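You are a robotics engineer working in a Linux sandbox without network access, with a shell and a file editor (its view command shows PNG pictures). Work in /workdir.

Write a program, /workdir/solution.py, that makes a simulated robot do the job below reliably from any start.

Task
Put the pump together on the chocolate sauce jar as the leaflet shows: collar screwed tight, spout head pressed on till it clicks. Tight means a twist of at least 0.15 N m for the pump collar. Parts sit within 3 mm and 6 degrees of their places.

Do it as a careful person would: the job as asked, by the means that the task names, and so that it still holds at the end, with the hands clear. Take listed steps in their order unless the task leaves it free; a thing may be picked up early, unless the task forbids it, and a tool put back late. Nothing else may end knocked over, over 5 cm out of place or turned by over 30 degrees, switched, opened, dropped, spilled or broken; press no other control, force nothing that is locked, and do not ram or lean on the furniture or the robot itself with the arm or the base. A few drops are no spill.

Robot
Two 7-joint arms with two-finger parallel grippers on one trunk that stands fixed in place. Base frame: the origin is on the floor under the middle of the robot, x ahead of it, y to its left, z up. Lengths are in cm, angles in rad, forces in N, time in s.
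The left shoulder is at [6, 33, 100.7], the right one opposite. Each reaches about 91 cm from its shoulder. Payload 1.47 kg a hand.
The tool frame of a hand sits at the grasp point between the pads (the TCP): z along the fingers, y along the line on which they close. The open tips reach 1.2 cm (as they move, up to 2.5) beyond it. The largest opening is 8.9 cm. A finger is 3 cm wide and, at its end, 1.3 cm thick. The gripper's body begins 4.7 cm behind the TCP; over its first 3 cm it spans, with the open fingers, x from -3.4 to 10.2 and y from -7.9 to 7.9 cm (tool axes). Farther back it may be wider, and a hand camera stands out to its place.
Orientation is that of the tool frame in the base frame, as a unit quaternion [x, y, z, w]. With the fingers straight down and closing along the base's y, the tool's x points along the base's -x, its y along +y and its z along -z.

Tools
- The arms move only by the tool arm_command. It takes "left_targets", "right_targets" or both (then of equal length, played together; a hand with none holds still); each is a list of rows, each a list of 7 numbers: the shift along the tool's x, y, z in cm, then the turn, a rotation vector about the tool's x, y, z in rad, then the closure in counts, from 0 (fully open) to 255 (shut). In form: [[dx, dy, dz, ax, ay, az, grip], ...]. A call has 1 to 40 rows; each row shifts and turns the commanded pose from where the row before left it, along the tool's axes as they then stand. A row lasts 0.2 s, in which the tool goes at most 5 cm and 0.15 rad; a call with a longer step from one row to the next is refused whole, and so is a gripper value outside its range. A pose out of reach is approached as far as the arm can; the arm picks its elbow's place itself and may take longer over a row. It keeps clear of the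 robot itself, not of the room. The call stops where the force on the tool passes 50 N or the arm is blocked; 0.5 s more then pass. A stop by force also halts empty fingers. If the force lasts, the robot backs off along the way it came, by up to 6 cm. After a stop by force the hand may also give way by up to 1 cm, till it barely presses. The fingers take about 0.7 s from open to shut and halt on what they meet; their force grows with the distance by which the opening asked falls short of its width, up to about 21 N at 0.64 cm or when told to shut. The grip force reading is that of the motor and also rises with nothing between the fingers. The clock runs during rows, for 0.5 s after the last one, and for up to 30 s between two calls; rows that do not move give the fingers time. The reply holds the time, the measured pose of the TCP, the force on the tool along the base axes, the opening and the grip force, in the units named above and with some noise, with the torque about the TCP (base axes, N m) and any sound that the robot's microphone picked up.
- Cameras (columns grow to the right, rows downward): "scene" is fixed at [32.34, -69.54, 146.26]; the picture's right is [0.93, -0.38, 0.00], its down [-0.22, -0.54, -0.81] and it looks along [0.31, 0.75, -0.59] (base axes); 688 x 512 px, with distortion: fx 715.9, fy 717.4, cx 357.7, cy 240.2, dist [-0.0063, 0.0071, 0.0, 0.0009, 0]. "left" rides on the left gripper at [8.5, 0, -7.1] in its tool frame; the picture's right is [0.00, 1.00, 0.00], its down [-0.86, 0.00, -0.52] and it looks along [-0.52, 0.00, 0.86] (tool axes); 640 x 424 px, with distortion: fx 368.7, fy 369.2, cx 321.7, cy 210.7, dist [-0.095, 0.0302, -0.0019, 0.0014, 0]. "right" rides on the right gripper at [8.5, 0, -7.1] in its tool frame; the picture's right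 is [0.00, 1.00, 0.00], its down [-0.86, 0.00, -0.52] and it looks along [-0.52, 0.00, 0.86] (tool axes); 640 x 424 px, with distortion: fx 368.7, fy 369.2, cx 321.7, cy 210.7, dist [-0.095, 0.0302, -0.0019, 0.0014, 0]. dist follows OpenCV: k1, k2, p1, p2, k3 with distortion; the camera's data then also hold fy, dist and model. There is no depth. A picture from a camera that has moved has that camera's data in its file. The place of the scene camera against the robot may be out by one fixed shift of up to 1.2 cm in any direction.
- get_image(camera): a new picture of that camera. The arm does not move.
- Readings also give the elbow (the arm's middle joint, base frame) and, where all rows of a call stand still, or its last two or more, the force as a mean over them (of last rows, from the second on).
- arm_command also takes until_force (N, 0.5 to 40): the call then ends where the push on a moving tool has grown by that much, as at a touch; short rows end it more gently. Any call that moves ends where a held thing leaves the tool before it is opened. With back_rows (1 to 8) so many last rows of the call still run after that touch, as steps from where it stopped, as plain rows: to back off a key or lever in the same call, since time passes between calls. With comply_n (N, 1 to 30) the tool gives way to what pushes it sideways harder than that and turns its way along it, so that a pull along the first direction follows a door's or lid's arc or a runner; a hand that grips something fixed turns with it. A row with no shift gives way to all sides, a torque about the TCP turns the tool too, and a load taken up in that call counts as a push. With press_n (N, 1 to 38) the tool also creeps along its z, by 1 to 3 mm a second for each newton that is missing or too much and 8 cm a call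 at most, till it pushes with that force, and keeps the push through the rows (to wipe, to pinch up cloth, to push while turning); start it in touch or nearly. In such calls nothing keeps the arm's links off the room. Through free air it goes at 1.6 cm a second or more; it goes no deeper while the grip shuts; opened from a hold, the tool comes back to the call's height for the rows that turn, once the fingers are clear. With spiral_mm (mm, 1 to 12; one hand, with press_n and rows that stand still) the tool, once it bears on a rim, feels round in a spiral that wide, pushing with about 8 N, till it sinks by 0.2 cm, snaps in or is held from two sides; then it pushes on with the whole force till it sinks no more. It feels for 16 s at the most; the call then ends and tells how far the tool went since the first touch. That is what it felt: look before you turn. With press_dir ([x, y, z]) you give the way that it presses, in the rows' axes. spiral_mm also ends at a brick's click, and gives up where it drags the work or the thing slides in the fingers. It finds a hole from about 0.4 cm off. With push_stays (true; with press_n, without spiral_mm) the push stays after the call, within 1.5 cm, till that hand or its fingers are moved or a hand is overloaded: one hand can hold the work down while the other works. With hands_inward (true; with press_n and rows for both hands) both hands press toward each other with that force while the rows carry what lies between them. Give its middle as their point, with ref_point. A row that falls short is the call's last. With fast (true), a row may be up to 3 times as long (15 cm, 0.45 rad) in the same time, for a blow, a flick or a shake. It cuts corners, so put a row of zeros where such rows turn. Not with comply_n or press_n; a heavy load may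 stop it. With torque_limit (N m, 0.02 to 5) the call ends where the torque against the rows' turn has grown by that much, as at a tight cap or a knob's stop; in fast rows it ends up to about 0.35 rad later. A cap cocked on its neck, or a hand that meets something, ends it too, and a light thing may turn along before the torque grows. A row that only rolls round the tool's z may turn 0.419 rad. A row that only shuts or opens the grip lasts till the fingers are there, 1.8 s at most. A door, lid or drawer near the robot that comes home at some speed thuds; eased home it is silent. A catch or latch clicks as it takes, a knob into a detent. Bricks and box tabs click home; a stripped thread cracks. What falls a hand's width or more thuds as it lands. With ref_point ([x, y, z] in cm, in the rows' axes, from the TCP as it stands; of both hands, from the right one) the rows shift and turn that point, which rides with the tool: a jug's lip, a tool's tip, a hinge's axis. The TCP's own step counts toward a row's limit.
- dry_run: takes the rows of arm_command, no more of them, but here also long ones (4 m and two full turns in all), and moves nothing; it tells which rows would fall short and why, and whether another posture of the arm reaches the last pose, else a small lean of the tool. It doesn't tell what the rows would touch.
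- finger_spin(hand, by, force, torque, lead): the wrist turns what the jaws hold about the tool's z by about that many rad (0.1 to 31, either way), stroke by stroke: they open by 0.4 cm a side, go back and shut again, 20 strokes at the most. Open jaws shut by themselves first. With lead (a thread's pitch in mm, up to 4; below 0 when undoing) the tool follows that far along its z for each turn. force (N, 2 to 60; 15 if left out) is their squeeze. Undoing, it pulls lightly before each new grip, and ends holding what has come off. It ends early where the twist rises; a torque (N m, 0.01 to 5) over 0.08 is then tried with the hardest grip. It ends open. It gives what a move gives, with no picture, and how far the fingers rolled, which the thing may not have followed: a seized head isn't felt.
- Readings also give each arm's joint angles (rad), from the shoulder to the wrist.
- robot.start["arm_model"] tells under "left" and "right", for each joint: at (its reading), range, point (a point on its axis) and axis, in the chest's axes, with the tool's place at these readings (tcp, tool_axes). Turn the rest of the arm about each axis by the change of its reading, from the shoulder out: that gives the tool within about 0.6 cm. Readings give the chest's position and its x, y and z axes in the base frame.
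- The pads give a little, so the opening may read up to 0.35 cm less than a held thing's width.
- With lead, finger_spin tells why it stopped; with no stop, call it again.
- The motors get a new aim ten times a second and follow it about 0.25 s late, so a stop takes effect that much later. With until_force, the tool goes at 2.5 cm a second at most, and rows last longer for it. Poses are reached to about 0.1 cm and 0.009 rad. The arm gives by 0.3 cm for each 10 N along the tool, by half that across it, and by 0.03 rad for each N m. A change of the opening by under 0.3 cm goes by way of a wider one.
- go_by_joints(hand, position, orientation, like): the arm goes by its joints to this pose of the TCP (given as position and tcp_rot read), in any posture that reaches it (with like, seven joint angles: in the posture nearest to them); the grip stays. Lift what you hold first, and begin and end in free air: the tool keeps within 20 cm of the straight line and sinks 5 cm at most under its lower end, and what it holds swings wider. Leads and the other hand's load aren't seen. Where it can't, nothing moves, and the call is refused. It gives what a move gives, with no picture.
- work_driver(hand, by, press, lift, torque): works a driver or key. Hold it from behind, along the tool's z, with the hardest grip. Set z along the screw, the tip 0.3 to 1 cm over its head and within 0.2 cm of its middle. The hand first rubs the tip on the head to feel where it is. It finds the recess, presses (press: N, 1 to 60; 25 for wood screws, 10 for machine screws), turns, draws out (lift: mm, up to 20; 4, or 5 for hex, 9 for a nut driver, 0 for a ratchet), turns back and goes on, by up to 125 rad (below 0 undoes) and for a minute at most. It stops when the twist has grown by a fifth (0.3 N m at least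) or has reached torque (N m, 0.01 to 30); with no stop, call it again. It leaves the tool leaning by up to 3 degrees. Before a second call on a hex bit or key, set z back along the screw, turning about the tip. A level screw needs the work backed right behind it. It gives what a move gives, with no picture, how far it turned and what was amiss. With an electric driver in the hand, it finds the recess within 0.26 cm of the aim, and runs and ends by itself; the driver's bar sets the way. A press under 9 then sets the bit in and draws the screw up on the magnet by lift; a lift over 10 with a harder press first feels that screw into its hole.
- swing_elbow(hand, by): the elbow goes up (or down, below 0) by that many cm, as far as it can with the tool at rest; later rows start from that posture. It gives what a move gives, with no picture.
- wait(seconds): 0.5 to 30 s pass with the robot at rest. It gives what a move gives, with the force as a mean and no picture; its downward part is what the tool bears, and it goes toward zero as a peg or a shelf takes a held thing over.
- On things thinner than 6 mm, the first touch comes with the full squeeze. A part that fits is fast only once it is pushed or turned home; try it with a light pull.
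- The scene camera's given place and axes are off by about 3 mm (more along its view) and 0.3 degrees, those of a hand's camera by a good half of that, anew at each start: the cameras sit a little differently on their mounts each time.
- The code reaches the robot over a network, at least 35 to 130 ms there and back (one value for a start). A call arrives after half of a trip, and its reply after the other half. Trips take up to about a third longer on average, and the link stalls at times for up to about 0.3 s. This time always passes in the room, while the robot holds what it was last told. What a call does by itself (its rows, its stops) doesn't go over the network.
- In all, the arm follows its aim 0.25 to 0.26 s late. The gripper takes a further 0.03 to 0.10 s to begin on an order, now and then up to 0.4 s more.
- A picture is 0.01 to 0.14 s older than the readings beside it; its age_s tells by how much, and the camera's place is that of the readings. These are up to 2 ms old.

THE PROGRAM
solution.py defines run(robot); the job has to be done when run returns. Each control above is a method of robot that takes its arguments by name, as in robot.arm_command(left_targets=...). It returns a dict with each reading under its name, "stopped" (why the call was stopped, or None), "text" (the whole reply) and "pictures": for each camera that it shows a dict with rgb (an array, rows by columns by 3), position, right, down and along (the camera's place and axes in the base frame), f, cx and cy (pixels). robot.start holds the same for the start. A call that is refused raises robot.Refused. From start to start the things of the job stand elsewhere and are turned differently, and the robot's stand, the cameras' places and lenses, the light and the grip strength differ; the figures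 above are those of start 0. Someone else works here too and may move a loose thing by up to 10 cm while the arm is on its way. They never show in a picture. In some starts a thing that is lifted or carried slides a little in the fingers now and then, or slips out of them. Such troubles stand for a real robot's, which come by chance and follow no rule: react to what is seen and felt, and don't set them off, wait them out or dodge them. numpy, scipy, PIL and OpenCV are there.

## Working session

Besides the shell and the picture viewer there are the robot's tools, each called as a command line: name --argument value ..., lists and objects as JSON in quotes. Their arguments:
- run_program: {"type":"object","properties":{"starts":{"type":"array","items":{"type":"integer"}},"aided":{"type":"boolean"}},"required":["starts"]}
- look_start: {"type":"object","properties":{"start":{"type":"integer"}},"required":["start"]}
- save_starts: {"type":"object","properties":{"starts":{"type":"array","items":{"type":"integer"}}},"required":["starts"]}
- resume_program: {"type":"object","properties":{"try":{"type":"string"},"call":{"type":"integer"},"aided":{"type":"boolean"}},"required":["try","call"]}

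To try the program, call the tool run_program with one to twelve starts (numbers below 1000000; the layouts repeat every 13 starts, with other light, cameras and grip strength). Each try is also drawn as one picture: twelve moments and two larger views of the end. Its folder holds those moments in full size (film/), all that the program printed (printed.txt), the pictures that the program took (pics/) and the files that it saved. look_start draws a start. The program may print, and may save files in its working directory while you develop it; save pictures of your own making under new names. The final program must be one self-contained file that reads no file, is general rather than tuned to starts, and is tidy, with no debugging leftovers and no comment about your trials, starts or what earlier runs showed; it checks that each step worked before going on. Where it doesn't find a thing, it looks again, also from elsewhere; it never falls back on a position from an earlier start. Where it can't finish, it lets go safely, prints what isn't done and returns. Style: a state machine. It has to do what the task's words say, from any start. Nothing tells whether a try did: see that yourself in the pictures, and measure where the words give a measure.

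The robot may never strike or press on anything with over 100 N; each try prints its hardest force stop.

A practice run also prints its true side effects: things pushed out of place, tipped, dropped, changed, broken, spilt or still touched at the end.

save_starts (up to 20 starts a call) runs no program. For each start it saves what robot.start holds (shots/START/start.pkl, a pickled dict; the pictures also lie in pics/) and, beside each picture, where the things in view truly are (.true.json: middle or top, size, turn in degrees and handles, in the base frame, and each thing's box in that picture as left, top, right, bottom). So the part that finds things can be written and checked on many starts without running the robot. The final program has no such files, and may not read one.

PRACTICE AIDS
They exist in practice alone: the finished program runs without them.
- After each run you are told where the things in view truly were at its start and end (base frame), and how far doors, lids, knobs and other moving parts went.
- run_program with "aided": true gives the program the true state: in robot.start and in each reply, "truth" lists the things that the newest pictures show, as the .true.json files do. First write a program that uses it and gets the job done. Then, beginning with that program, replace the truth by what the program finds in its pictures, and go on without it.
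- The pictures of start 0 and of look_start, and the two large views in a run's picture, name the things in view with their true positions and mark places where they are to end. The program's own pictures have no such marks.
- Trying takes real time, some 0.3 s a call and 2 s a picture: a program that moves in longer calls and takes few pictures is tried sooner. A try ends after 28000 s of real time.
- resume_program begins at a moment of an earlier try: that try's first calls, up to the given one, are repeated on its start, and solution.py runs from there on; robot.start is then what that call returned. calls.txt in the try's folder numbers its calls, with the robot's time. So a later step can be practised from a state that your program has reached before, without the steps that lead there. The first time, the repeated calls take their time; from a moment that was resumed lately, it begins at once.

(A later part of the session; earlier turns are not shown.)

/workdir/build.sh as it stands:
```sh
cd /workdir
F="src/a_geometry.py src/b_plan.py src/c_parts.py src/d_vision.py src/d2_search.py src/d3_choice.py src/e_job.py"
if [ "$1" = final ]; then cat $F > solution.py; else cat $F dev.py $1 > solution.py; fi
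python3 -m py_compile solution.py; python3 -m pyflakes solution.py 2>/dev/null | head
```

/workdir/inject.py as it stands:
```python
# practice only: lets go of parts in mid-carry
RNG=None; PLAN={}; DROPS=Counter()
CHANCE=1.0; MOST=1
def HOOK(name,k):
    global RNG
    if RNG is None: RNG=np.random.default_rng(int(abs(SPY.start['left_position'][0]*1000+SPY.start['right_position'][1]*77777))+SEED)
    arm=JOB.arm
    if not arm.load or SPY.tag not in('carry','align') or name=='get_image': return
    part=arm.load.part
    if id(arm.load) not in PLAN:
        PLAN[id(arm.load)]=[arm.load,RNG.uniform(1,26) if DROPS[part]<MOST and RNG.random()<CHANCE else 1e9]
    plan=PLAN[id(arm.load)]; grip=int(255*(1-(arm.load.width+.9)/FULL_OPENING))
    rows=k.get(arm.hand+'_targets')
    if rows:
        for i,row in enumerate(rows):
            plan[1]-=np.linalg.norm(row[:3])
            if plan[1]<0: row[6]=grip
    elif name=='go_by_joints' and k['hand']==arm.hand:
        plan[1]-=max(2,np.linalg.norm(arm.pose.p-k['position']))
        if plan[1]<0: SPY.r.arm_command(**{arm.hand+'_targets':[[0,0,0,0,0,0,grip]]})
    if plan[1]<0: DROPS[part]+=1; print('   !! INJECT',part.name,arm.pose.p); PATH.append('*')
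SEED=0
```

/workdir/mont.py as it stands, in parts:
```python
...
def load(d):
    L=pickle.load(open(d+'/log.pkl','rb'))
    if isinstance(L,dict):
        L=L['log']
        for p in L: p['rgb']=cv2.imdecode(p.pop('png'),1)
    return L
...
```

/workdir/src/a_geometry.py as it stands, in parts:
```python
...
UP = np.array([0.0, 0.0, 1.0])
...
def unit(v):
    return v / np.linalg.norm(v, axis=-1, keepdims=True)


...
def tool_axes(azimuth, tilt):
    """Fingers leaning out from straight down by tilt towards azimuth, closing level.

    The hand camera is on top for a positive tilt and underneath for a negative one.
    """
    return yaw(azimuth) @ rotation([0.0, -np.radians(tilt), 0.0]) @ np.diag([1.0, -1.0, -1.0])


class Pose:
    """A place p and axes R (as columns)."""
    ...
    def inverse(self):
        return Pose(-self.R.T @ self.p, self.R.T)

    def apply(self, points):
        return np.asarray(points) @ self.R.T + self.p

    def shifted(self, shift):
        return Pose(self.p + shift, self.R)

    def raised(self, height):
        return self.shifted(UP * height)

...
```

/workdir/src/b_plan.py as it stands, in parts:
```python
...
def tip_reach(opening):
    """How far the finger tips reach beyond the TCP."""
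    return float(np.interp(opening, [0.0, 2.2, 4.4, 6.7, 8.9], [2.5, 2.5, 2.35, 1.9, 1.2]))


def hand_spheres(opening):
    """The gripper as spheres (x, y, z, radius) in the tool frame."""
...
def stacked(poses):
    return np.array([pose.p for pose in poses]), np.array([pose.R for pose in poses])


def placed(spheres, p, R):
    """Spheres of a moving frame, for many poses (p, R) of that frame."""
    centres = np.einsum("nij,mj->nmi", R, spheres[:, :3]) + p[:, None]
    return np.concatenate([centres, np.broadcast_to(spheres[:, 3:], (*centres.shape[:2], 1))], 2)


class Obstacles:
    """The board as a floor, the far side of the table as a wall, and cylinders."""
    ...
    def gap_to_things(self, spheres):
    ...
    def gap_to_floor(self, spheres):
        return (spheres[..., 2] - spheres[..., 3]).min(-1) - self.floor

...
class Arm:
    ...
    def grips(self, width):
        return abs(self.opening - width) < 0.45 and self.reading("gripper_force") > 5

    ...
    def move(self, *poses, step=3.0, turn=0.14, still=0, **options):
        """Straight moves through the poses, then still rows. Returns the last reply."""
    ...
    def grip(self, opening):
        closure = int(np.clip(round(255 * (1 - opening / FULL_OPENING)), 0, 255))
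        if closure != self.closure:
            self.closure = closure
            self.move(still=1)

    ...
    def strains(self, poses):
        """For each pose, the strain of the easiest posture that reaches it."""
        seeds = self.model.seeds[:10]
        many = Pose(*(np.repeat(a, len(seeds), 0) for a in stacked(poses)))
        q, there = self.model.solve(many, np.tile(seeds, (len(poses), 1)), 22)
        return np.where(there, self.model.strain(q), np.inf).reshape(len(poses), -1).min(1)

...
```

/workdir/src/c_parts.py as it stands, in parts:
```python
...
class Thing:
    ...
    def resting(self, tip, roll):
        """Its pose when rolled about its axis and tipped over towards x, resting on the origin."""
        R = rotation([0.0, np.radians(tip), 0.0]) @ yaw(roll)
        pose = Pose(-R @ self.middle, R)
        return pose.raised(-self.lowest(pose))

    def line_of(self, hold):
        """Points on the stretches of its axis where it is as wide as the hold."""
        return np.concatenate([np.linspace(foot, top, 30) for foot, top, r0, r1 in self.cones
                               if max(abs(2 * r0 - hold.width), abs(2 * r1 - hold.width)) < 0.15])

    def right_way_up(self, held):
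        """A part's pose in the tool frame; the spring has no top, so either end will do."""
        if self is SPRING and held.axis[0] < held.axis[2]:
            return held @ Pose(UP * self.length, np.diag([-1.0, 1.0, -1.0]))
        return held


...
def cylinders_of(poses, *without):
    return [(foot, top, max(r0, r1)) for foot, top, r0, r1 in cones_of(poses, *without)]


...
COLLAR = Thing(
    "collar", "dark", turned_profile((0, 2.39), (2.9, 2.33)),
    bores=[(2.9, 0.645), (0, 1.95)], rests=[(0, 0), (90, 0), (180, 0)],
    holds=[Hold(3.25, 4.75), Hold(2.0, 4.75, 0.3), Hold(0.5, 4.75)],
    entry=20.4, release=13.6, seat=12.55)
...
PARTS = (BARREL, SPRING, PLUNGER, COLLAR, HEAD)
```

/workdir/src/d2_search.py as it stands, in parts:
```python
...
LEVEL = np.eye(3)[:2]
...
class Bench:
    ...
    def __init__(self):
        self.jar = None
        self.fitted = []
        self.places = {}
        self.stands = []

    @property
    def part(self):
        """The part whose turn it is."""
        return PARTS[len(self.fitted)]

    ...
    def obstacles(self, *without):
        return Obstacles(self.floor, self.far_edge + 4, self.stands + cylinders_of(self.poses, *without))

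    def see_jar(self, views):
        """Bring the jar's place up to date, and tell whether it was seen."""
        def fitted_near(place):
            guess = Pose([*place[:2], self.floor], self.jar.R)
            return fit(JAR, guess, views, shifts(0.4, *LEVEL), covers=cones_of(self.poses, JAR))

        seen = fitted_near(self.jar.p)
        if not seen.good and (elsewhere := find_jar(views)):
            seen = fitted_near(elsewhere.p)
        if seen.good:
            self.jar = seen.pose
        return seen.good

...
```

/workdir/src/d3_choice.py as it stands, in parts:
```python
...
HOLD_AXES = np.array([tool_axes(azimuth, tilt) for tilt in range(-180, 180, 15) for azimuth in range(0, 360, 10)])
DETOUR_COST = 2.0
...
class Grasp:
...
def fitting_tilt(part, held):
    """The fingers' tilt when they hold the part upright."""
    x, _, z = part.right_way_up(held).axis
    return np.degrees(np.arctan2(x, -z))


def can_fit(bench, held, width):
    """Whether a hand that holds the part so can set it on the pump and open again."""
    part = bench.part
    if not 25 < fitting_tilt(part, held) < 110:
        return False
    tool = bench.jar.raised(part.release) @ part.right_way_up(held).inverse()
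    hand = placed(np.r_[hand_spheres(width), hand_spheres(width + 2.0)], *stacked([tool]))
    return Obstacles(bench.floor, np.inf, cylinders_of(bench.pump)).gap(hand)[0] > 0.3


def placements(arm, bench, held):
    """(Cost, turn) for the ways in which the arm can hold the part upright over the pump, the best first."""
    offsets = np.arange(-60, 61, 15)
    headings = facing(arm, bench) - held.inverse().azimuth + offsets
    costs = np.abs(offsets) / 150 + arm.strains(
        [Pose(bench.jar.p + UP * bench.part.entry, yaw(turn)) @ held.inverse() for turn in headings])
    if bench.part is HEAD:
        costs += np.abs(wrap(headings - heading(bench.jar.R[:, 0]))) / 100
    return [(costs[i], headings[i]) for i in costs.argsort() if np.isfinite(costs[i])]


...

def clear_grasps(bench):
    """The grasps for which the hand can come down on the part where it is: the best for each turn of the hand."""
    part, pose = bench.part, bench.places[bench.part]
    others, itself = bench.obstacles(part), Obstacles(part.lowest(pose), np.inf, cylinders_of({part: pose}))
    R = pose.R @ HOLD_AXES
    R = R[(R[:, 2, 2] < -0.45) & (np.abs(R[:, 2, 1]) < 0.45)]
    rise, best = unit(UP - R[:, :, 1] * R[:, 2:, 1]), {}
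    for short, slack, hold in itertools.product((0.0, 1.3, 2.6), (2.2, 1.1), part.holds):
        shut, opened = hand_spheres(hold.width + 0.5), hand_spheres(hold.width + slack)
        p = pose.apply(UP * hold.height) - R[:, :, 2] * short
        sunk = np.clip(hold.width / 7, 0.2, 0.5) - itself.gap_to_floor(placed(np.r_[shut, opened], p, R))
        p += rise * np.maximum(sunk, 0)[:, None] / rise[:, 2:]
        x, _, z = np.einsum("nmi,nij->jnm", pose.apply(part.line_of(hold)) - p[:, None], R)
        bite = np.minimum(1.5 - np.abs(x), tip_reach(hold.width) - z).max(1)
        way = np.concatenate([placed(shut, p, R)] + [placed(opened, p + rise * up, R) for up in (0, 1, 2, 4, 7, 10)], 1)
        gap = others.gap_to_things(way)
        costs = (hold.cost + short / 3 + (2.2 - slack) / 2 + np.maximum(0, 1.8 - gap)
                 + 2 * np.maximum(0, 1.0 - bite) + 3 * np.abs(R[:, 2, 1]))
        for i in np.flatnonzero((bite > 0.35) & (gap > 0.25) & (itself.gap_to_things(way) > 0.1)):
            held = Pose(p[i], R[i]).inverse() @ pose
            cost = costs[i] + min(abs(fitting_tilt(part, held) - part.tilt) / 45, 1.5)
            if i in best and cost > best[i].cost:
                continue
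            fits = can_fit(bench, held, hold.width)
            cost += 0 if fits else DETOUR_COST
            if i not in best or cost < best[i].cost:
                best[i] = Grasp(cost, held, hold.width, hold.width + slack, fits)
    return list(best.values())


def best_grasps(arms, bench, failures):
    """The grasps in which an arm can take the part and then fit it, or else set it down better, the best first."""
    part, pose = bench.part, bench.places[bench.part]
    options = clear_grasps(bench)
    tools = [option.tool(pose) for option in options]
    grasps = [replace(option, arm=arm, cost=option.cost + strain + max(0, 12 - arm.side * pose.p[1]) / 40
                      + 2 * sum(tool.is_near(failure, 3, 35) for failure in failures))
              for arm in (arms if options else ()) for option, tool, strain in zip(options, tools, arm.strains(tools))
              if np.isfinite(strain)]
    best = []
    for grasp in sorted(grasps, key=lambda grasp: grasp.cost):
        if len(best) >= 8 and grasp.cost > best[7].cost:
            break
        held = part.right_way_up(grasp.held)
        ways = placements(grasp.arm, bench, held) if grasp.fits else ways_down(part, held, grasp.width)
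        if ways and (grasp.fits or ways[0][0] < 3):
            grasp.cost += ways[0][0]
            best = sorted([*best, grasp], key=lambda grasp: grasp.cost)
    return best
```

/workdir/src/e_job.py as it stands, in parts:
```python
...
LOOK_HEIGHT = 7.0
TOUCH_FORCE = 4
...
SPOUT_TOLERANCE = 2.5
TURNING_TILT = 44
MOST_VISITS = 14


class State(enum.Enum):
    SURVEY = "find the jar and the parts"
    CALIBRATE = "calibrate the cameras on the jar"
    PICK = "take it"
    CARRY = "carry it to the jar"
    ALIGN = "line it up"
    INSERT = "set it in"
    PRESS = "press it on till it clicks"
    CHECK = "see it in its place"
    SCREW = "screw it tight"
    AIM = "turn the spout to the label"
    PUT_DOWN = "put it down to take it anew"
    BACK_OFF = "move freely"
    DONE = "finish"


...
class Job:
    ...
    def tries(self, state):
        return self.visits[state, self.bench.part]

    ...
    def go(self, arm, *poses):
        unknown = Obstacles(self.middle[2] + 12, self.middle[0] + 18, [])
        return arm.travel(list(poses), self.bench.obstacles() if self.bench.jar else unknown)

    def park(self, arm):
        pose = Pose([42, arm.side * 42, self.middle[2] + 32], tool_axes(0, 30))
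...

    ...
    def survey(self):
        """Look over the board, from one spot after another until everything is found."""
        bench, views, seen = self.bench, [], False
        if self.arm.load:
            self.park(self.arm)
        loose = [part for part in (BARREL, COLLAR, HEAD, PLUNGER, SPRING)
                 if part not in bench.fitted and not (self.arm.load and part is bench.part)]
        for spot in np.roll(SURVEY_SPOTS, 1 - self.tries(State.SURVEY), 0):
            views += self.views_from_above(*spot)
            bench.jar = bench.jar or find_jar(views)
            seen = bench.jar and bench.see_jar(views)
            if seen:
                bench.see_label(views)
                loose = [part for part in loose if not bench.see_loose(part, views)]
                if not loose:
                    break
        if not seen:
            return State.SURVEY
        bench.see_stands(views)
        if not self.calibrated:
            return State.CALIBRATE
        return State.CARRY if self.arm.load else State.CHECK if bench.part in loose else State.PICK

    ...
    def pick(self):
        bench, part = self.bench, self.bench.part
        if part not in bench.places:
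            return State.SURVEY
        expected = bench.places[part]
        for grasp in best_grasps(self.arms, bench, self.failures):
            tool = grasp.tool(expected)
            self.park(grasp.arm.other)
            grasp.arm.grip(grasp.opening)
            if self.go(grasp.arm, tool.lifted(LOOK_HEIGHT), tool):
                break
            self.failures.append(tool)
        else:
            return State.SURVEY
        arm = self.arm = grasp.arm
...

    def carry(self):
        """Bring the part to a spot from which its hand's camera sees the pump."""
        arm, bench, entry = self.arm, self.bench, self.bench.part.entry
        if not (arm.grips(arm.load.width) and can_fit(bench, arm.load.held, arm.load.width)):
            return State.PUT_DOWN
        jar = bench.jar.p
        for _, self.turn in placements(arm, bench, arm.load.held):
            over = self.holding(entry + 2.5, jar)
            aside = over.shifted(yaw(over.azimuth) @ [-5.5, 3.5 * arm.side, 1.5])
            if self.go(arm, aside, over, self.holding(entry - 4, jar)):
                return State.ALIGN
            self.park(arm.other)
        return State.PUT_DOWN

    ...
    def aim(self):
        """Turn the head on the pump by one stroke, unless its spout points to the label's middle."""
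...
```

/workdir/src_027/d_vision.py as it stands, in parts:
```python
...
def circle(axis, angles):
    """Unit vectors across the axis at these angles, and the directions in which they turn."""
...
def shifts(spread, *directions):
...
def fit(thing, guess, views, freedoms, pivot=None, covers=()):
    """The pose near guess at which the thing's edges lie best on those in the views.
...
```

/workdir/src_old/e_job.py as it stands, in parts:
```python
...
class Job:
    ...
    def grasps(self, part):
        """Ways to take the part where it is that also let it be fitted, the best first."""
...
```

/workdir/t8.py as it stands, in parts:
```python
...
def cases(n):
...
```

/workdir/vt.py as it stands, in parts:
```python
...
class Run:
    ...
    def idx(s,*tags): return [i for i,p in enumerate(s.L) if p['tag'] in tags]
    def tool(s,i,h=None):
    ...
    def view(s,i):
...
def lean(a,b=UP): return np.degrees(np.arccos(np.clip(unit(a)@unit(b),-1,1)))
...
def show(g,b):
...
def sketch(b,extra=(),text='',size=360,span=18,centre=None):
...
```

View /workdir/v/a.png

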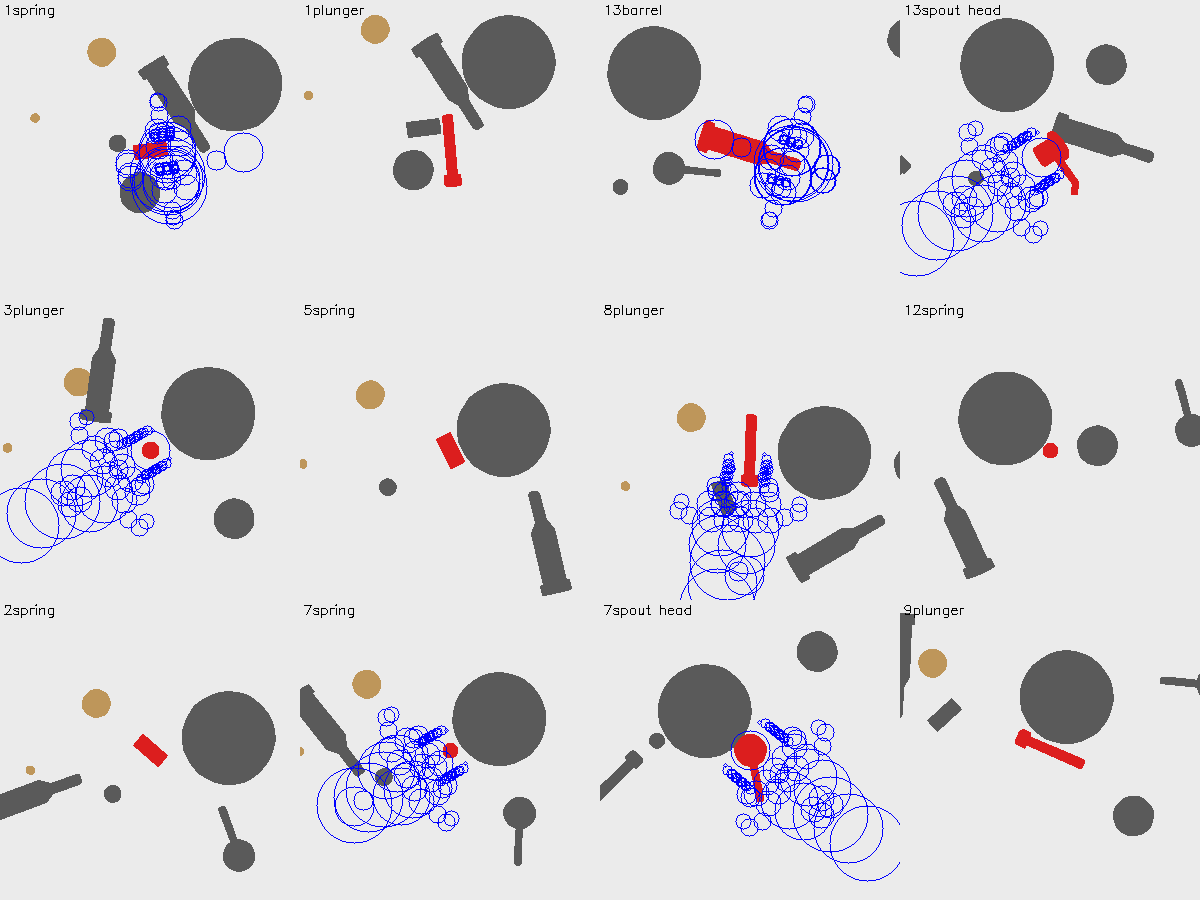

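```bash
cd /workdir && python3 - <<'E'
s=open('src/d3_choice.py').read()
def rep(a,b):
    global s
    assert s.count(a)==1,(s.count(a),a)
    s=s.replace(a,b)
a=s.index('def clear_grasps'); b=s.index('def best_grasps')
s=s[:a]+'''def clear_grasps(bench):
    """The grasps for which the hand can come down on the part where it is: the best for each turn of the hand."""
    part, pose = bench.part, bench.places[bench.part]
    others, itself = bench.obstacles(part), Obstacles(part.lowest(pose), np.inf, cylinders_of({part: pose}))
    R = pose.R @ HOLD_AXES
    R = R[(R[:, 2, 2] < -0.45) & (np.abs(R[:, 2, 1]) < 0.45)]
    rise = unit(UP - R[:, :, 1] * R[:, 2:, 1])
    tilts = np.array([fitting_tilt(part, Pose(pose.p, axes.T @ pose.R)) for axes in R])
    slant = np.minimum(np.abs(tilts - part.tilt) / 45, 1.5) + 3 * np.abs(R[:, 2, 1])
    least, best = np.full(len(R), np.inf), {}
    for short, slack, hold in itertools.product((0.0, 1.3, 2.6), (2.2, 1.1), part.holds):
        shut, opened = hand_spheres(hold.width + 0.5), hand_spheres(hold.width + slack)
        p = pose.apply(UP * hold.height) - R[:, :, 2] * short
        sunk = np.clip(hold.width / 7, 0.2, 0.5) - itself.gap_to_floor(placed(np.r_[shut, opened], p, R))
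        p += rise * np.maximum(sunk, 0)[:, None] / rise[:, 2:]
        x, _, z = np.einsum("nmi,nij->jnm", pose.apply(part.line_of(hold)) - p[:, None], R)
        bite = np.minimum(1.5 - np.abs(x), tip_reach(hold.width) - z).max(1)
        costs = slant + hold.cost + short / 3 + (2.2 - slack) / 2 + 2 * np.maximum(0, 1.0 - bite)
        fits = can_fit(bench, pose, p, R, hold.width)
        costs += DETOUR_COST * ~fits
        worth = np.flatnonzero((bite > 0.35) & (costs < least))
        way = np.concatenate([placed(hand, (p + rise * up)[worth], R[worth])
                              for hand, up in [(shut, 0), *((opened, up) for up in (0, 1, 2, 4, 7, 10))]], 1)
        for i, gap, own_gap in zip(worth, others.gap_to_things(way), itself.gap_to_things(way)):
            cost = costs[i] + max(0, 1.8 - gap)
            if gap > 0.25 and own_gap > 0.1 and cost < least[i]:
                least[i] = cost
                best[i] = Grasp(cost, Pose(p[i], R[i]).inverse() @ pose, hold.width, hold.width + slack, fits[i])
    return list(best.values())


'''+s[b:]
rep('''        fits = can_fit(bench, pose, p, R, hold.width)
        costs += DETOUR_COST * ~fits
''','''        helds = [Pose(*tool).inverse() @ pose for tool in zip(p, R)]
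        fits = can_fit(bench, helds, hold.width)
        costs += DETOUR_COST * ~fits
''')
rep("Grasp(cost, Pose(p[i], R[i]).inverse() @ pose, hold","Grasp(cost, helds[i], hold")
a=s.index('def can_fit'); b=s.index('def placements')
s=s[:a]+'''def can_fit(bench, helds, width):
    """For each of these poses in the tool frame, whether the hand can set the part on the pump so, and open again."""
    part, pump = bench.part, Obstacles(bench.floor, np.inf, cylinders_of(bench.pump))
    tilts = np.array([fitting_tilt(part, held) for held in helds])
    tools = [bench.jar.raised(part.release) @ part.right_way_up(held).inverse() for held in helds]
    hands = placed(np.r_[hand_spheres(width), hand_spheres(width + 2.0)], *stacked(tools))
    return (tilts > 25) & (tilts < 110) & (pump.gap(hands) > 0.3)


'''+s[b:]
s+='''

def best_nudges(arms, bench):
    """(Arm, start, end) for strokes of the shut finger tips that shove the part to more room, the best first."""
    part, pose = bench.part, bench.places[bench.part]
    others, itself = bench.obstacles(part), Obstacles(bench.floor, np.inf, cylinders_of({part: pose}))
    middle, hand, body = pose.apply(part.middle), hand_spheres(0.0), part.spheres(pose)
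    ways = circle(UP, np.radians(np.arange(0, 360, 20)))
    along, aside = np.arange(-9, 6.1, 0.75), part.length / 2 * np.linspace(-1, 1, 11)
    lines = middle * [1, 1, 0] + (ways[0][:, None, None] * along[:, None] + ways[1][:, None, None] * aside[:, None, None])

    shoves = ways[0][:, None] * (along - along[0])[:9, None]
    room = others.gap_to_things(body + np.pad(shoves, ((0, 0), (0, 0), (0, 1)))[:, :, None])
    x, y, _ = np.moveaxis(middle + shoves - bench.jar.p, -1, 0)
    worth = (np.minimum(others.gap_to_things(np.pad(middle + shoves, ((0, 0), (0, 0), (0, 1)))[:, :, None]), 8)
             - np.maximum(0, x) / 2 - np.maximum(0, -11 - x) * 2 - np.maximum(0, np.abs(y) - 27))
    worth[np.minimum.accumulate(room, 1) < min(room[0, 0], 0) - 0.3] = -np.inf

    strokes = []
    for azimuth, tilt in itertools.product(range(0, 360, 30), (-30, 0, 25, 45)):
        turned = placed(hand, np.zeros((1, 3)), tool_axes(azimuth, tilt)[None])[0]
        lowest = turned[(turned[:, 2] - turned[:, 3]).argmin()]
        tips = turned[np.abs(hand[:, 2] - 1.8) < 0.1, :2].mean(0)
        places = lines + [*-tips, bench.floor + 0.25 + lowest[3] - lowest[2]]
        spheres = turned + np.pad(places, ((0, 0),) * 3 + ((0, 1),))[..., None, :]
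        own_gaps, gaps = itself.gap_to_things(spheres), others.gap_to_things(spheres)
        for way, line in zip(*np.nonzero(own_gaps.min(-1) < -0.45)):
            first = (own_gaps[way, line] < 0).argmax() - 2
            gap = np.minimum.accumulate(gaps[way, line, first:first + 11])[2:]
            gain = np.where(gap > 0.25, worth[way, :len(gap)] - worth[way, 0] - np.maximum(0, 1.2 - gap), 0)
            if first >= 0 and gain.max() > 0.8:
                start, end = (Pose(places[way, line, k], tool_axes(azimuth, tilt)) for k in (first, first + 2 + gain.argmax()))
                strokes.append((abs(aside[line]) / part.length * 2 + abs(tilt) / 90 - gain.max(), start, end))
    strokes = sorted(strokes, key=lambda stroke: stroke[0])[:400]
    nudges = [(cost + strain, arm, start, end) for arm in (arms if strokes else ())
              for (cost, start, end), strain in zip(strokes, arm.strains([start for _, start, _ in strokes]))
              if np.isfinite(strain)]
    return [nudge[1:] for nudge in sorted(nudges, key=lambda nudge: nudge[0])]
'''
open('src/d3_choice.py','w').write(s)
E
cat > t9.py <<'E'
exec(open('/workdir/t8.py').read())
W={('1','plun'),('13','spou'),('5','spri'),('8','plun'),('12','spri'),('2','spri'),('7','spri'),('7','spou'),('9','plun'),('3','plun'),('1','spri'),('13','barr')}
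ims=[]
for n in (0,1):
  for d,b,A,ok,t in cases(n):
    if (d,b.part.name[:4]) in W:
        t0=time.process_time(); G=best_grasps(A,b,[]); t1=time.process_time(); N=best_nudges(A,b); print(d,b.part.name,show(G[0],b) if G else 'NONE','cpu %.1f %.1f'%(t1-t0,time.process_time()-t1),len(N),N and 'az %.0f lean %.0f len %.1f'%(N[0][1].azimuth,lean(N[0][1].axis,-UP),np.linalg.norm(N[0][1].p-N[0][2].p)))
        H=hand_spheres(0); 
        ims.append(sketch(b,[(placed(H,*stacked([N[0][1]]))[0],(0,0,255)),(placed(H[H[:,2]>1],*stacked([N[0][2]]))[0],(0,160,0))] if N else [],d+b.part.name,size=300))
cv2.imwrite('v/a.png',np.vstack([np.hstack(ims[i:i+4]) for i in (0,4,8)])[...,::-1])
E
python3 t9.py
```

```text
1 spring l c5.1 FIT t90 h3.6 d2.1 w1.8 o1.1 az-82 lean10 side-10 cpu 1.2 30.2 0 []
1 plunger NONE cpu 1.4 30.0 0 []
13 barrel r c3.2 put t90 h1.9 d1.5 w1.3 o2.2 az73 lean3 side0 cpu 2.7 35.1 722 az 0 lean 0 len 6.0
13 spout head l c6.5 put t120 h-0.4 d2.0 w2.6 o2.2 az-57 lean45 side-0 cpu 2.1 30.9 114 az 240 lean 0 len 6.0
3 plunger l c1.5 FIT t45 h8.5 d0.9 w1.1 o2.2 az-60 lean45 side0 cpu 12.1 29.7 68 az 90 lean 30 len 7.5
5 spring NONE cpu 0.6 25.8 0 []
8 plunger l c8.2 put t-135 h1.3 d2.3 w1.1 o2.2 az179 lean43 side-10 cpu 1.5 28.0 0 []
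12 spring NONE cpu 8.2 27.3 0 []
2 spring NONE cpu 0.7 26.9 0 []
7 spring l c6.1 put t-30 h4.2 d1.3 w1.8 o2.2 az120 lean30 side0 cpu 8.8 31.2 6 az 0 lean 45 len 4.5
7 spout head r c2.7 FIT t45 h3.1 d0.9 w3.8 o2.2 az51 lean45 side0 cpu 10.4 29.3 211 az 270 lean 30 len 7.5
9 plunger NONE cpu 1.0 28.3 84 az 180 lean 30 len 7.5
```

```bash
cd /workdir && python3 - <<'E'
s=open('src/d3_choice.py').read()
a=s.index('def best_nudges')
s=s[:a]+'''def touching_tools(bench, count=20000):
    """Poses (p, R), drawn at random, at which the shut finger tips skim the board and meet the part but nothing else."""
    part, pose, hand = bench.part, bench.places[bench.part], hand_spheres(0.0)
    draw = np.random.default_rng(0).uniform
    angles = draw([-180, -55, -35], [180, 40, 35], (count, 3))
    R = Rotation.from_euler("ZYX", angles, degrees=True).as_matrix() @ tool_axes(0, 0)
    p = pose.apply(part.middle * draw(0.2, 1.8, (count, 1))) + draw(-2, 2, (count, 3)) - 2 * R[:, :, 2]
    p[:, 2] += 0.25 - bench.obstacles().gap_to_floor(placed(hand, p, R))
    hands = placed(hand, p, R)
    keep = (bench.obstacles(part).gap_to_things(hands) > 0.25) & (bench.alone(part).gap_to_things(hands) < -0.45)
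    return p[keep], R[keep]


def best_nudges(arms, bench):
    """(Arm, start, end) for strokes of the shut finger tips that shove the part to more room, the best first."""
    part, pose, hand = bench.part, bench.places[bench.part], hand_spheres(0.0)
    others, middle = bench.obstacles(part), pose.apply(part.middle)
    tools, strokes = list(zip(*touching_tools(bench)))[:90], []
    for way in circle(UP, np.radians(np.arange(0, 360, 15)))[0]:
        shoves = np.linspace(0, 6, 9)[:, None] * way
        room = others.gap_to_things(np.array([part.spheres(pose.shifted(shove)) for shove in shoves]))
        x, y, _ = (middle + shoves - bench.jar.p).T
        worth = (np.minimum(others.gap_to_things(np.c_[middle + shoves, np.zeros(9)][:, None]), 8)
                 - np.maximum(0, x) / 2 - 2 * np.maximum(0, -11 - x) - np.maximum(0, np.abs(y) - 27))
        gains = np.where(np.minimum.accumulate(room) > min(room[0], 0) - 0.3, worth - worth[0], 0)
        for p, R in tools if gains.max() > 1 else ():
            line = p + np.arange(-12, 7, 0.75)[:, None] * way
            hands = placed(hand, line, np.broadcast_to(R, (len(line), 3, 3)))
            first = max(0, (bench.alone(part).gap_to_things(hands) < 0).argmax() - 2)
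            gaps = np.minimum.accumulate(others.gap_to_things(hands[first:first + 11]))[2:]
            gain = np.where(gaps > 0.25, gains - np.maximum(0, 1.2 - gaps), 0)
            off_middle = abs(np.cross(way, p + 2 * R[:, 2] - middle)[2]) / part.length
            if gain.max() > 0.5:
                strokes.append((4 * off_middle - gain.max(), Pose(line[first], R), Pose(line[first + 2 + gain.argmax()], R)))
    nudges = [(cost + strain, arm, start, end) for arm in (arms if strokes else ())
              for (cost, start, end), strain in zip(strokes, arm.strains([start for _, start, _ in strokes]))
              if np.isfinite(strain)]
    return [nudge[1:] for nudge in sorted(nudges, key=lambda nudge: nudge[0])]
'''
s=s.replace("Obstacles(part.lowest(pose), np.inf, cylinders_of({part: pose}))","bench.alone(part)")
open('src/d3_choice.py','w').write(s)
s=open('src/d2_search.py').read()
s=s.replace('''    def see_jar(self, views):''','''    def alone(self, part):
        """Just this part as an obstacle, on a floor at its lowest point."""
        pose = self.places[part]
        return Obstacles(part.lowest(pose), np.inf, cylinders_of({part: pose}))

    def see_jar(self, views):''')
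open('src/d2_search.py','w').write(s)
E
cat > t9.py <<'E'
exec(open('/workdir/t8.py').read())
W={('1','plun'),('5','spri'),('8','plun'),('12','spri'),('2','spri'),('9','plun')}
ims=[]
for n in (0,1):
  for d,b,A,ok,t in cases(n):
    if (d,b.part.name[:4]) in W:
      for p in b.fitted: b.places.pop(p,None)
      for k in (0,1):
        t0=time.process_time(); G=best_grasps(A,b,[]); t1=time.process_time(); N=best_nudges(A,b); print(d,b.part.name,show(G[0],b) if G else 'NONE','cpu %.1f %.1f'%(t1-t0,time.process_time()-t1),len(touching_tools(b)[0]),len(N),N and 'az %.0f lean %.0f len %.1f'%(N[0][1].azimuth,lean(N[0][1].axis,-UP),np.linalg.norm(N[0][1].p-N[0][2].p)))
        H=hand_spheres(0); 
        ims.append(sketch(b,[(placed(H,*stacked([N[0][1]]))[0],(0,0,255)),(placed(H[H[:,2]>1],*stacked([N[0][2]]))[0],(0,160,0))] if N else [],d+b.part.name,size=300))
        o=[p for p in b.places if p is not b.part]
        if o: b.places.pop(min(o,key=lambda p:np.linalg.norm(b.places[p].p-b.places[b.part].p)))
cv2.imwrite('v/a.png',np.vstack([np.hstack(ims[i:i+4]) for i in (0,4,8)])[...,::-1])
E
python3 t9.py
```

```text
1 plunger l c5.4 put t-120 h7.5 d2.4 w1.1 o2.2 az185 lean27 side-0 cpu 1.6 11.4 4446 621 az 29 lean 37 len 7.5
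1 plunger l c4.6 put t-90 h0.2 d1.8 w2.0 o2.2 az185 lean3 side-0 cpu 1.4 4.0 7167 0 []
5 spring NONE cpu 1.0 9.4 139 27 az 103 lean 24 len 7.5
5 spring NONE cpu 1.0 9.3 628 186 az -62 lean 55 len 7.5
8 plunger l c6.3 put t-135 h0.2 d2.0 w2.0 o2.2 az178 lean42 side-0 cpu 1.6 8.8 2767 36 az 62 lean 35 len 7.5
8 plunger l c6.3 put t-135 h0.2 d2.0 w2.0 o2.2 az178 lean42 side-0 cpu 1.5 8.1 2767 36 az 62 lean 35 len 7.5
12 spring NONE cpu 8.5 7.1 369 0 []
12 spring r c5.6 put t60 h3.2 d2.3 w1.8 o2.2 az50 lean60 side0 cpu 8.2 10.8 798 317 az 73 lean 55 len 7.5
2 spring NONE cpu 1.1 5.6 1456 0 []
2 spring l c4.2 FIT t90 h0.3 d2.1 w1.8 o1.1 az49 lean10 side10 cpu 1.1 8.3 3745 87 az -50 lean 35 len 7.5
9 plunger NONE cpu 1.2 11.4 442 196 az 167 lean 27 len 7.5
9 plunger NONE cpu 1.2 10.6 495 219 az 67 lean 44 len 7.5
```

View /workdir/v/a.png

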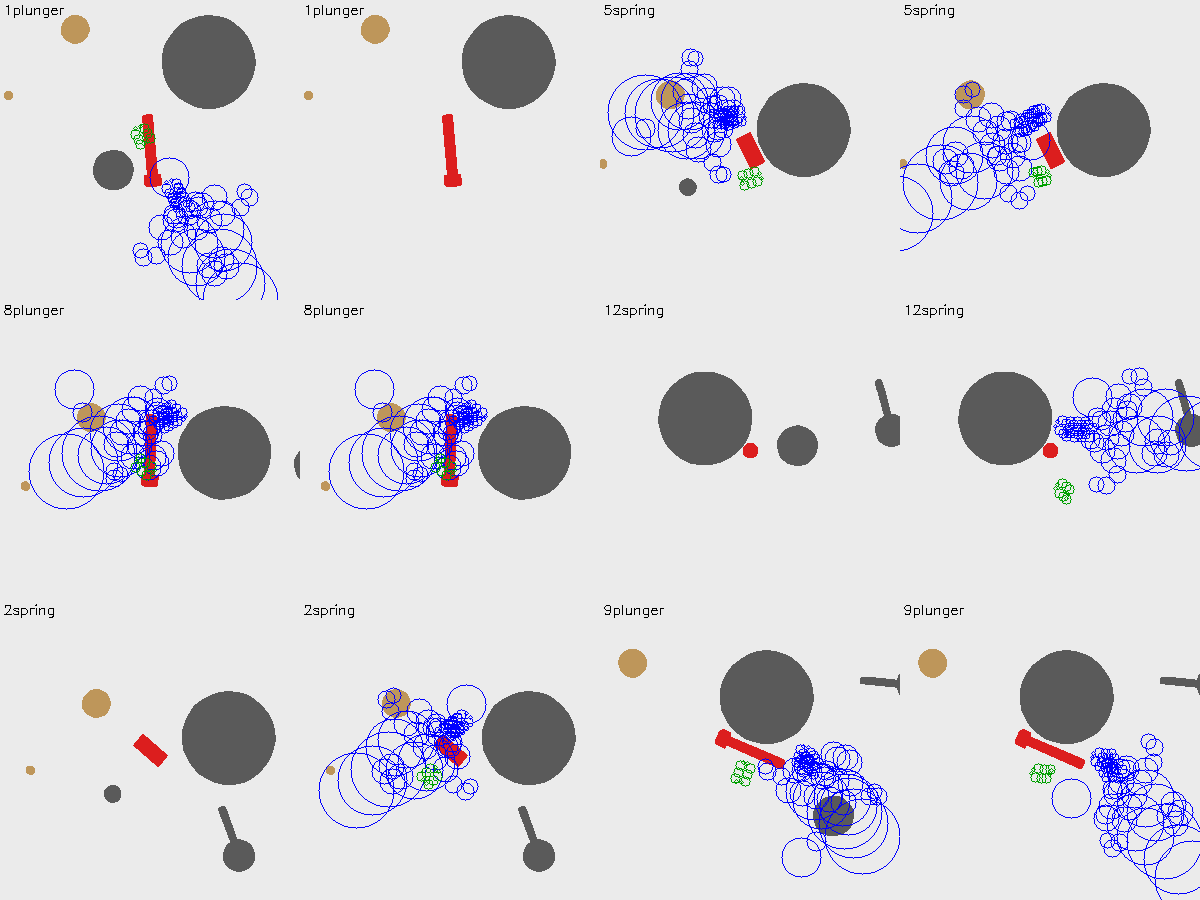

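```bash
cd /workdir && python3 - <<'E'
def rep(a,b):
    global s
    assert s.count(a)==1,(s.count(a),a)
    s=s.replace(a,b)
s=open('src/e_job.py').read()
rep('''    CARRY = "carry it to the jar"
''','''    MAKE_ROOM = "make room to take it"
    CARRY = "carry it to the jar"
''')
rep("TURNING_TILT = 44\n","TURNING_TILT = 44\nAWKWARD_COST = 6.0\n")
rep('''        expected = bench.places[part]
        for grasp in best_grasps(self.arms, bench, self.failures):
''','''        expected, grasps = bench.places[part], best_grasps(self.arms, bench, self.failures)
        if not grasps or grasps[0].cost > AWKWARD_COST + 1.5 * self.tries(State.MAKE_ROOM):
            return State.MAKE_ROOM
        for grasp in grasps[:8]:
''')
rep('''    def carry(self):
''','''    def make_room(self):
        """Shove a part that is hard to take to a better spot; failing that, take its nearest neighbour away."""
        bench = self.bench
        for arm, start, end in best_nudges(self.arms, bench)[:10]:
            self.park(arm.other)
            arm.grip(0)
            if self.go(arm, start.raised(LOOK_HEIGHT), start, end):
                arm.move(start, end, step=0.6, until_force=TOUCH_FORCE + 1)
                arm.move(arm.aim.shifted(unit(start.p - end.p) * 0.7), arm.aim.raised(LOOK_HEIGHT))
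                return State.SURVEY
        distances = {part: np.linalg.norm(pose.p - bench.places[bench.part].p) for part, pose in bench.places.items()}
        bench.in_the_way = min((part for part in distances if 0 < distances[part] < 15), key=distances.get, default=None)
        return State.PICK if bench.in_the_way else State.SURVEY

    def carry(self):
''')
rep("if not (arm.grips(arm.load.width) and can_fit(bench, arm.load.held, arm.load.width)):","if bench.in_the_way or not (arm.grips(arm.load.width) and can_fit(bench, [arm.load.held], arm.load.width)[0]):")
rep('''            self.park(self.arm)
        loose =''','''            self.park(self.arm)
        else:
            bench.in_the_way = None
        loose =''')
open('src/e_job.py','w').write(s)
s=open('src/d2_search.py').read()
rep('''        self.stands = []
''','''        self.stands = []
        self.in_the_way = None
''')
rep('''        """The part whose turn it is."""
        return PARTS[len(self.fitted)]''','''        """The part to be handled now."""
        return self.in_the_way or PARTS[len(self.fitted)]''')
open('src/d2_search.py','w').write(s)
E
bash build.sh
cat > t10.py <<'E'
exec(open('/workdir/vt.py').read())
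for d in sorted(glob.glob('/workdir/runs/0[23][0679]_start*'))[int(sys.argv[1])::2]:
  if not os.path.exists(d+'/log.pkl') or d[-12:]<'026' and 0: continue
  try: r=Run(d)
  except Exception: continue
  o=[]
  for i in r.idx('pick','survey','dropped'):
    L=r.L[i]
    if 'pump collar' not in L.get('seen',[]): continue
    t=L['truth']['pump collar']
    if t['centre'][2]>77 or 20<t['tilt']<160: continue
    near=np.linalg.norm(r.tool(i).p-t['centre'])<10
    if not near and t['tilt']<20: continue
    v=r.view(i); F=[fit(COLLAR,COLLAR.resting(tip,0).shifted([*t['centre'][:2],74.8]),[v],shifts(.4,*LEVEL)) for tip in (0,180)]
    o.append('%s%d up %.2f/%.2f inv %.2f/%.2f'%('N' if near else 'F',t['tilt'],F[0].support,F[0].detail,F[1].support,F[1].detail))
  if o: print(d[-11:],' | '.join(o[:4]))
E
export OMP_NUM_THREADS=1; python3 t10.py 0 > /tmp/o0 2>&1 & python3 t10.py 1 > /tmp/o1 2>&1; wait; cat /tmp/o0 /tmp/o1 | cut -c1-170 | head -60
```

```text
/026_start7 F180 up 0.91/0.62 inv 0.87/0.80 | F180 up 0.96/0.70 inv 1.00/1.00
/027_start6 N0 up 1.00/1.00 inv 0.88/0.00
029_start16 N0 up 0.60/0.80 inv 0.41/0.00
029_start18 N0 up 0.53/1.00 inv 0.36/0.00
029_start20 N0 up 1.00/1.00 inv 0.54/0.00
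029_start22 N0 up 1.00/1.00 inv 0.91/0.00
029_start24 N0 up 0.80/0.92 inv 0.43/0.00
030_start10 N0 up 1.00/1.00 inv 0.51/0.00
030_start12 N0 up 0.99/1.00 inv 0.47/0.00 | F180 up 0.92/0.65 inv 0.90/0.69 | F180 up 1.00/0.61 inv 1.00/1.00 | F180 up 0.77/0.68 inv 0.80/0.86
/030_start2 N0 up 1.00/1.00 inv 0.47/0.00
/030_start4 N0 up 1.00/0.96 inv 0.59/0.00
/030_start7 N0 up 1.00/1.00 inv 0.57/0.00
/030_start9 N0 up 1.00/1.00 inv 0.55/0.00
027_start14 N0 up 1.00/1.00 inv 0.47/0.00 | N0 up 0.84/1.00 inv 0.48/0.00
029_start15 N0 up 1.00/1.00 inv 0.51/0.00
029_start17 N0 up 1.00/1.00 inv 0.51/0.00
029_start19 N0 up 1.00/1.00 inv 0.62/0.00
029_start21 N0 up 0.65/0.92 inv 0.40/0.00
029_start25 N0 up 1.00/1.00 inv 0.48/0.00
/030_start1 N0 up 1.00/1.00 inv 0.57/0.00
030_start11 N0 up 1.00/1.00 inv 0.56/0.00
030_start13 N0 up 1.00/1.00 inv 0.53/0.00
/030_start3 N0 up 1.00/1.00 inv 0.51/0.00
/030_start5 N0 up 1.00/1.00 inv 0.51/0.00
/030_start8 N0 up 0.84/1.00 inv 0.44/0.00
```

```bash
cd /workdir && bash build.sh inject.py
```

```text
(no output)
```

run_program --starts '[2,5,9,12]' --aided true

```text
start 2: the program ran to its end; ended at 1916 s after 968 calls; force stops 0; side effects: none; picture: runs/031_start2/film.png
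truly, at the start (base frame, cm): pump barrel middle [62.0, 26.6, 76.3], turned -122.0 degrees; pump spring middle [61.0, 19.5, 76.8], turned 99.0 degrees; pump plunger middle [67.5, 20.0, 79.0], turned -90.0 degrees; pump collar middle [71.9, -19.2, 76.2], turned -12.0 degrees; spout head middle [62.1, 5.5, 76.3], turned 110.0 degrees; chocolate sauce jar middle [74.5, 6.0, 81.7], turned -90.0 degrees
truly, at the end (base frame, cm): pump plunger middle [75.0, 5.7, 90.9], turned -59.0 degrees; pump collar middle [75.0, 5.8, 88.8], turned 12.0 degrees; spout head middle [64.7, -6.9, 78.5], turned -60.0 degrees
sur cal PICK0 car * bac che sur PICK0 . PICK1 car * bac che sur PICK1 mak PICK1 car put sur bac che sur PICK1 sur PICK1 sur PICK1 sur PICK1 mak sur PICK1 mak sur PICK1 sur PICK1 mak sur PICK1 sur PICK1 mak sur PICK1 . PICK2 car ali * bac che PICK3 car * bac che sur PICK3 sur PICK3 . scr che PICK4 car * bac che sur PICK4 car put sur che sur che sur che sur che sur che sur che sur che sur che sur che sur che sur che sur che sur che sur Not fitted: spout head. At the spout head, could not find the jar and the parts.

start 5: the program ran to its end; ended at 1039 s after 608 calls; force stops 0; side effects: none; picture: runs/031_start5/film.png
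truly, at the start (base frame, cm): pump barrel middle [57.0, -8.5, 76.2], turned -75.0 degrees; pump spring middle [59.0, 26.9, 76.8], turned -86.0 degrees; pump plunger middle [62.5, 10.0, 79.0], turned -90.0 degrees; pump collar middle [66.7, -25.4, 76.2], turned -136.0 degrees; spout head middle [55.8, -23.2, 76.3], turned -177.0 degrees; chocolate sauce jar middle [69.5, -4.0, 81.7], turned -90.0 degrees
truly, at the end (base frame, cm): pump plunger middle [69.9, -4.2, 90.9], turned -131.0 degrees; pump collar middle [69.8, -4.2, 88.8], turned 166.0 degrees; spout head middle [67.6, -3.9, 95.4], turned -97.0 degrees
sur cal PICK0 car * bac che sur PICK0 . PICK1 PICK1 car * bac che sur PICK1 . PICK2 PICK2 car * bac che sur PICK2 . PICK3 car * bac che sur PICK3 . scr che PICK4 car * bac che sur PICK4 . aim aim

start 9: the program ran to its end; ended at 1101 s after 647 calls; force stops 0; side effects: none; picture: runs/031_start9/film.png
truly, at the start (base frame, cm): pump barrel middle [69.9, 27.0, 76.3], turned 122.0 degrees; pump spring middle [70.3, 7.5, 76.8], turned 18.0 degrees; pump plunger middle [62.5, 10.0, 79.0], turned -90.0 degrees; pump collar middle [55.1, -12.0, 76.2], turned 46.0 degrees; spout head middle [71.0, -19.3, 76.3], turned 175.0 degrees; chocolate sauce jar middle [69.5, -4.0, 81.7], turned -90.0 degrees
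truly, at the end (base frame, cm): pump plunger middle [69.3, -4.2, 90.9], turned 27.0 degrees; pump collar middle [69.2, -4.2, 88.8], turned 63.0 degrees; spout head middle [67.1, -3.9, 95.5], turned -98.0 degrees
sur cal PICK0 car * bac che sur PICK0 . PICK1 car * bac che sur PICK1 . PICK2 PICK2 car * bac che sur PICK2 bac che sur PICK2 . PICK3 car * bac che sur PICK3 . scr che PICK4 car * bac che sur PICK4 . aim aim

start 12: the program ran to its end; ended at 696 s after 427 calls; force stops 0; side effects: none; picture: runs/031_start12/film.png
truly, at the start (base frame, cm): pump barrel middle [61.6, 3.3, 76.2], turned -80.0 degrees; pump spring middle [64.5, -4.6, 76.8], turned -178.0 degrees; pump plunger middle [67.5, 10.0, 79.0], turned -90.0 degrees; pump collar middle [71.1, -15.1, 76.2], turned -109.0 degrees; spout head middle [75.0, -25.8, 76.3], turned 105.0 degrees
truly, at the end (base frame, cm): pump barrel middle [17.3, -8.9, 6.1], turned -29.0 degrees; pump spring middle [64.5, -4.6, 76.8], turned -178.0 degrees; pump plunger middle [67.5, 10.0, 79.0], turned -90.0 degrees; pump collar middle [71.1, -15.1, 76.2], turned -109.0 degrees; spout head middle [75.0, -25.8, 76.3], turned 105.0 degrees
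sur cal PICK0 car * bac che sur che sur che sur che sur che sur che sur che sur che sur che sur che sur che sur che sur che sur che sur Not fitted: barrel, spring, plunger, collar, spout head. At the barrel, could not find the jar and the parts.
```

```bash
cd /workdir; grep "STATE\|  >\|!!" runs/031_start2/trace.txt | grep -v "see_jar\|see_label" | awk '/INJECT spring/,/INJECT plunger/' | grep -v "see_loose \(collar\|spout\|plunger\) True" | cut -c1-140 | head -70
```

```text
   !! INJECT spring [61.05 19.46 83.78]
STATE BACK_OFF spring call 158
STATE CHECK spring call 161
  > see_spring_in_barrel False 0.013 cpu 0.0
STATE SURVEY spring call 164
  > see_loose spout head True [60.09  4.7  74.84] ERR [ 0.06 -0.04  0.09] tilt 0/0 yaw 20/20 cpu 1.7
  > see_loose spring True [74.4  17.19 75.72] ERR [ 0.18 -0.06  0.02] tilt 90/90 yaw -124/58 cpu 0.4
STATE PICK spring call 173
  > grasps 0 cpu 1.1
STATE MAKE_ROOM spring call 173
STATE PICK plunger call 173
  > grasps 15 cpu 7.9
  >   l c0.0 FIT t45 h7.6 d0.0 w1.1 o2.2 az0 lean45 side0
STATE CARRY plunger call 187
STATE PUT_DOWN plunger call 187
STATE SURVEY plunger call 191
   !! refused go_by_joints it found no way there; nothing moved
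STATE BACK_OFF spring call 197
STATE CHECK spring call 199
  > see_spring_in_barrel False 0.016 cpu 0.0
STATE SURVEY spring call 210
  > see_loose spout head True [60.04  4.82 74.84] ERR [0.03 0.01 0.09] tilt 0/0 yaw 18/20 cpu 0.2
  > see_loose spring True [72.19 13.97 75.72] ERR [0.15 0.07 0.02] tilt 90/90 yaw 58/58 cpu 0.4
STATE PICK spring call 214
  > grasps 2 cpu 1.1
  >   l c3.5 FIT t90 h4.4 d2.1 w1.8 o1.1 az58 lean10 side10
  > see_loose spring True [72.01 13.5  75.11] ERR [-0.03 -0.4  -0.59] tilt 90/90 yaw 58/58 cpu 0.5
STATE SURVEY spring call 221
  > see_loose spout head True [60.15  4.66 74.84] ERR [ 0.11 -0.07  0.09] tilt 0/0 yaw 20/20 cpu 3.8
  > see_loose spring True [72.58 13.66 75.11] ERR [ 0.52 -0.24 -0.59] tilt 90/90 yaw 59/58 cpu 0.3
STATE PICK spring call 226
  > grasps 1 cpu 1.1
  >   l c5.6 FIT t90 h4.4 d2.1 w1.8 o1.1 az59 lean10 side10
  > see_loose spring True [71.98 13.53 75.11] ERR [-0.04 -0.39 -0.59] tilt 90/90 yaw 57/58 cpu 0.5
STATE SURVEY spring call 233
  > see_loose spout head True [60.09  4.7  74.84] ERR [ 0.06 -0.04  0.09] tilt 0/0 yaw 20/20 cpu 1.9
  > see_loose spring True [72.33 13.93 75.11] ERR [ 0.28  0.04 -0.59] tilt 90/90 yaw 59/58 cpu 0.6
STATE PICK spring call 238
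  > grasps 2 cpu 1.2
  >   l c7.5 FIT t90 h4.4 d2.1 w1.8 o1.1 az59 lean10 side10
  > see_loose spring True [72.01 13.55 75.11] ERR [-0.02 -0.37 -0.59] tilt 90/90 yaw 58/58 cpu 0.5
STATE SURVEY spring call 245
  > see_loose spout head True [60.06  4.79 74.84] ERR [0.04 0.   0.09] tilt 0/0 yaw 19/20 cpu 1.0
  > see_loose spring True [72.24 13.93 75.11] ERR [ 0.19  0.03 -0.59] tilt 90/90 yaw 58/58 cpu 0.5
STATE PICK spring call 250
  > grasps 2 cpu 1.2
  >   l c9.5 FIT t90 h4.4 d2.1 w1.8 o1.1 az58 lean10 side10
STATE MAKE_ROOM spring call 250
STATE SURVEY spring call 260
  > see_loose spout head True [60.14  4.68 74.84] ERR [ 0.1  -0.05  0.09] tilt 0/0 yaw 20/20 cpu 3.9
  > see_loose spring True [73.   14.15 75.11] ERR [ 0.45 -0.25 -0.59] tilt 90/90 yaw 58/58 cpu 0.3
STATE PICK spring call 272
  > grasps 2 cpu 1.3
  >   l c9.5 FIT t90 h4.4 d2.1 w1.8 o1.1 az58 lean10 side10
STATE MAKE_ROOM spring call 272
STATE SURVEY spring call 272
  > see_loose spout head True [60.1   4.68 74.84] ERR [ 0.06 -0.05  0.09] tilt 0/0 yaw 20/20 cpu 2.1
  > see_loose spring True [72.77 14.36 75.11] ERR [ 0.24 -0.05 -0.59] tilt 90/90 yaw 58/58 cpu 0.6
STATE PICK spring call 276
  > grasps 2 cpu 1.4
  >   l c9.5 FIT t90 h4.4 d2.1 w1.8 o1.1 az58 lean10 side10
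  > see_loose spring True [72.39 13.98 75.11] ERR [-0.1  -0.46 -0.59] tilt 90/90 yaw 56/58 cpu 0.5
STATE SURVEY spring call 288
  > see_loose spout head True [60.06  4.78 74.84] ERR [ 0.04 -0.01  0.09] tilt 0/0 yaw 19/20 cpu 1.1
  > see_loose spring True [72.72 14.44 75.11] ERR [ 0.18  0.04 -0.59] tilt 90/90 yaw 58/58 cpu 0.5
STATE PICK spring call 293
  > grasps 2 cpu 1.3
  >   l c11.3 FIT t90 h4.4 d1.9 w1.8 o2.2 az58 lean0 side0
STATE MAKE_ROOM spring call 293
STATE SURVEY spring call 293
```

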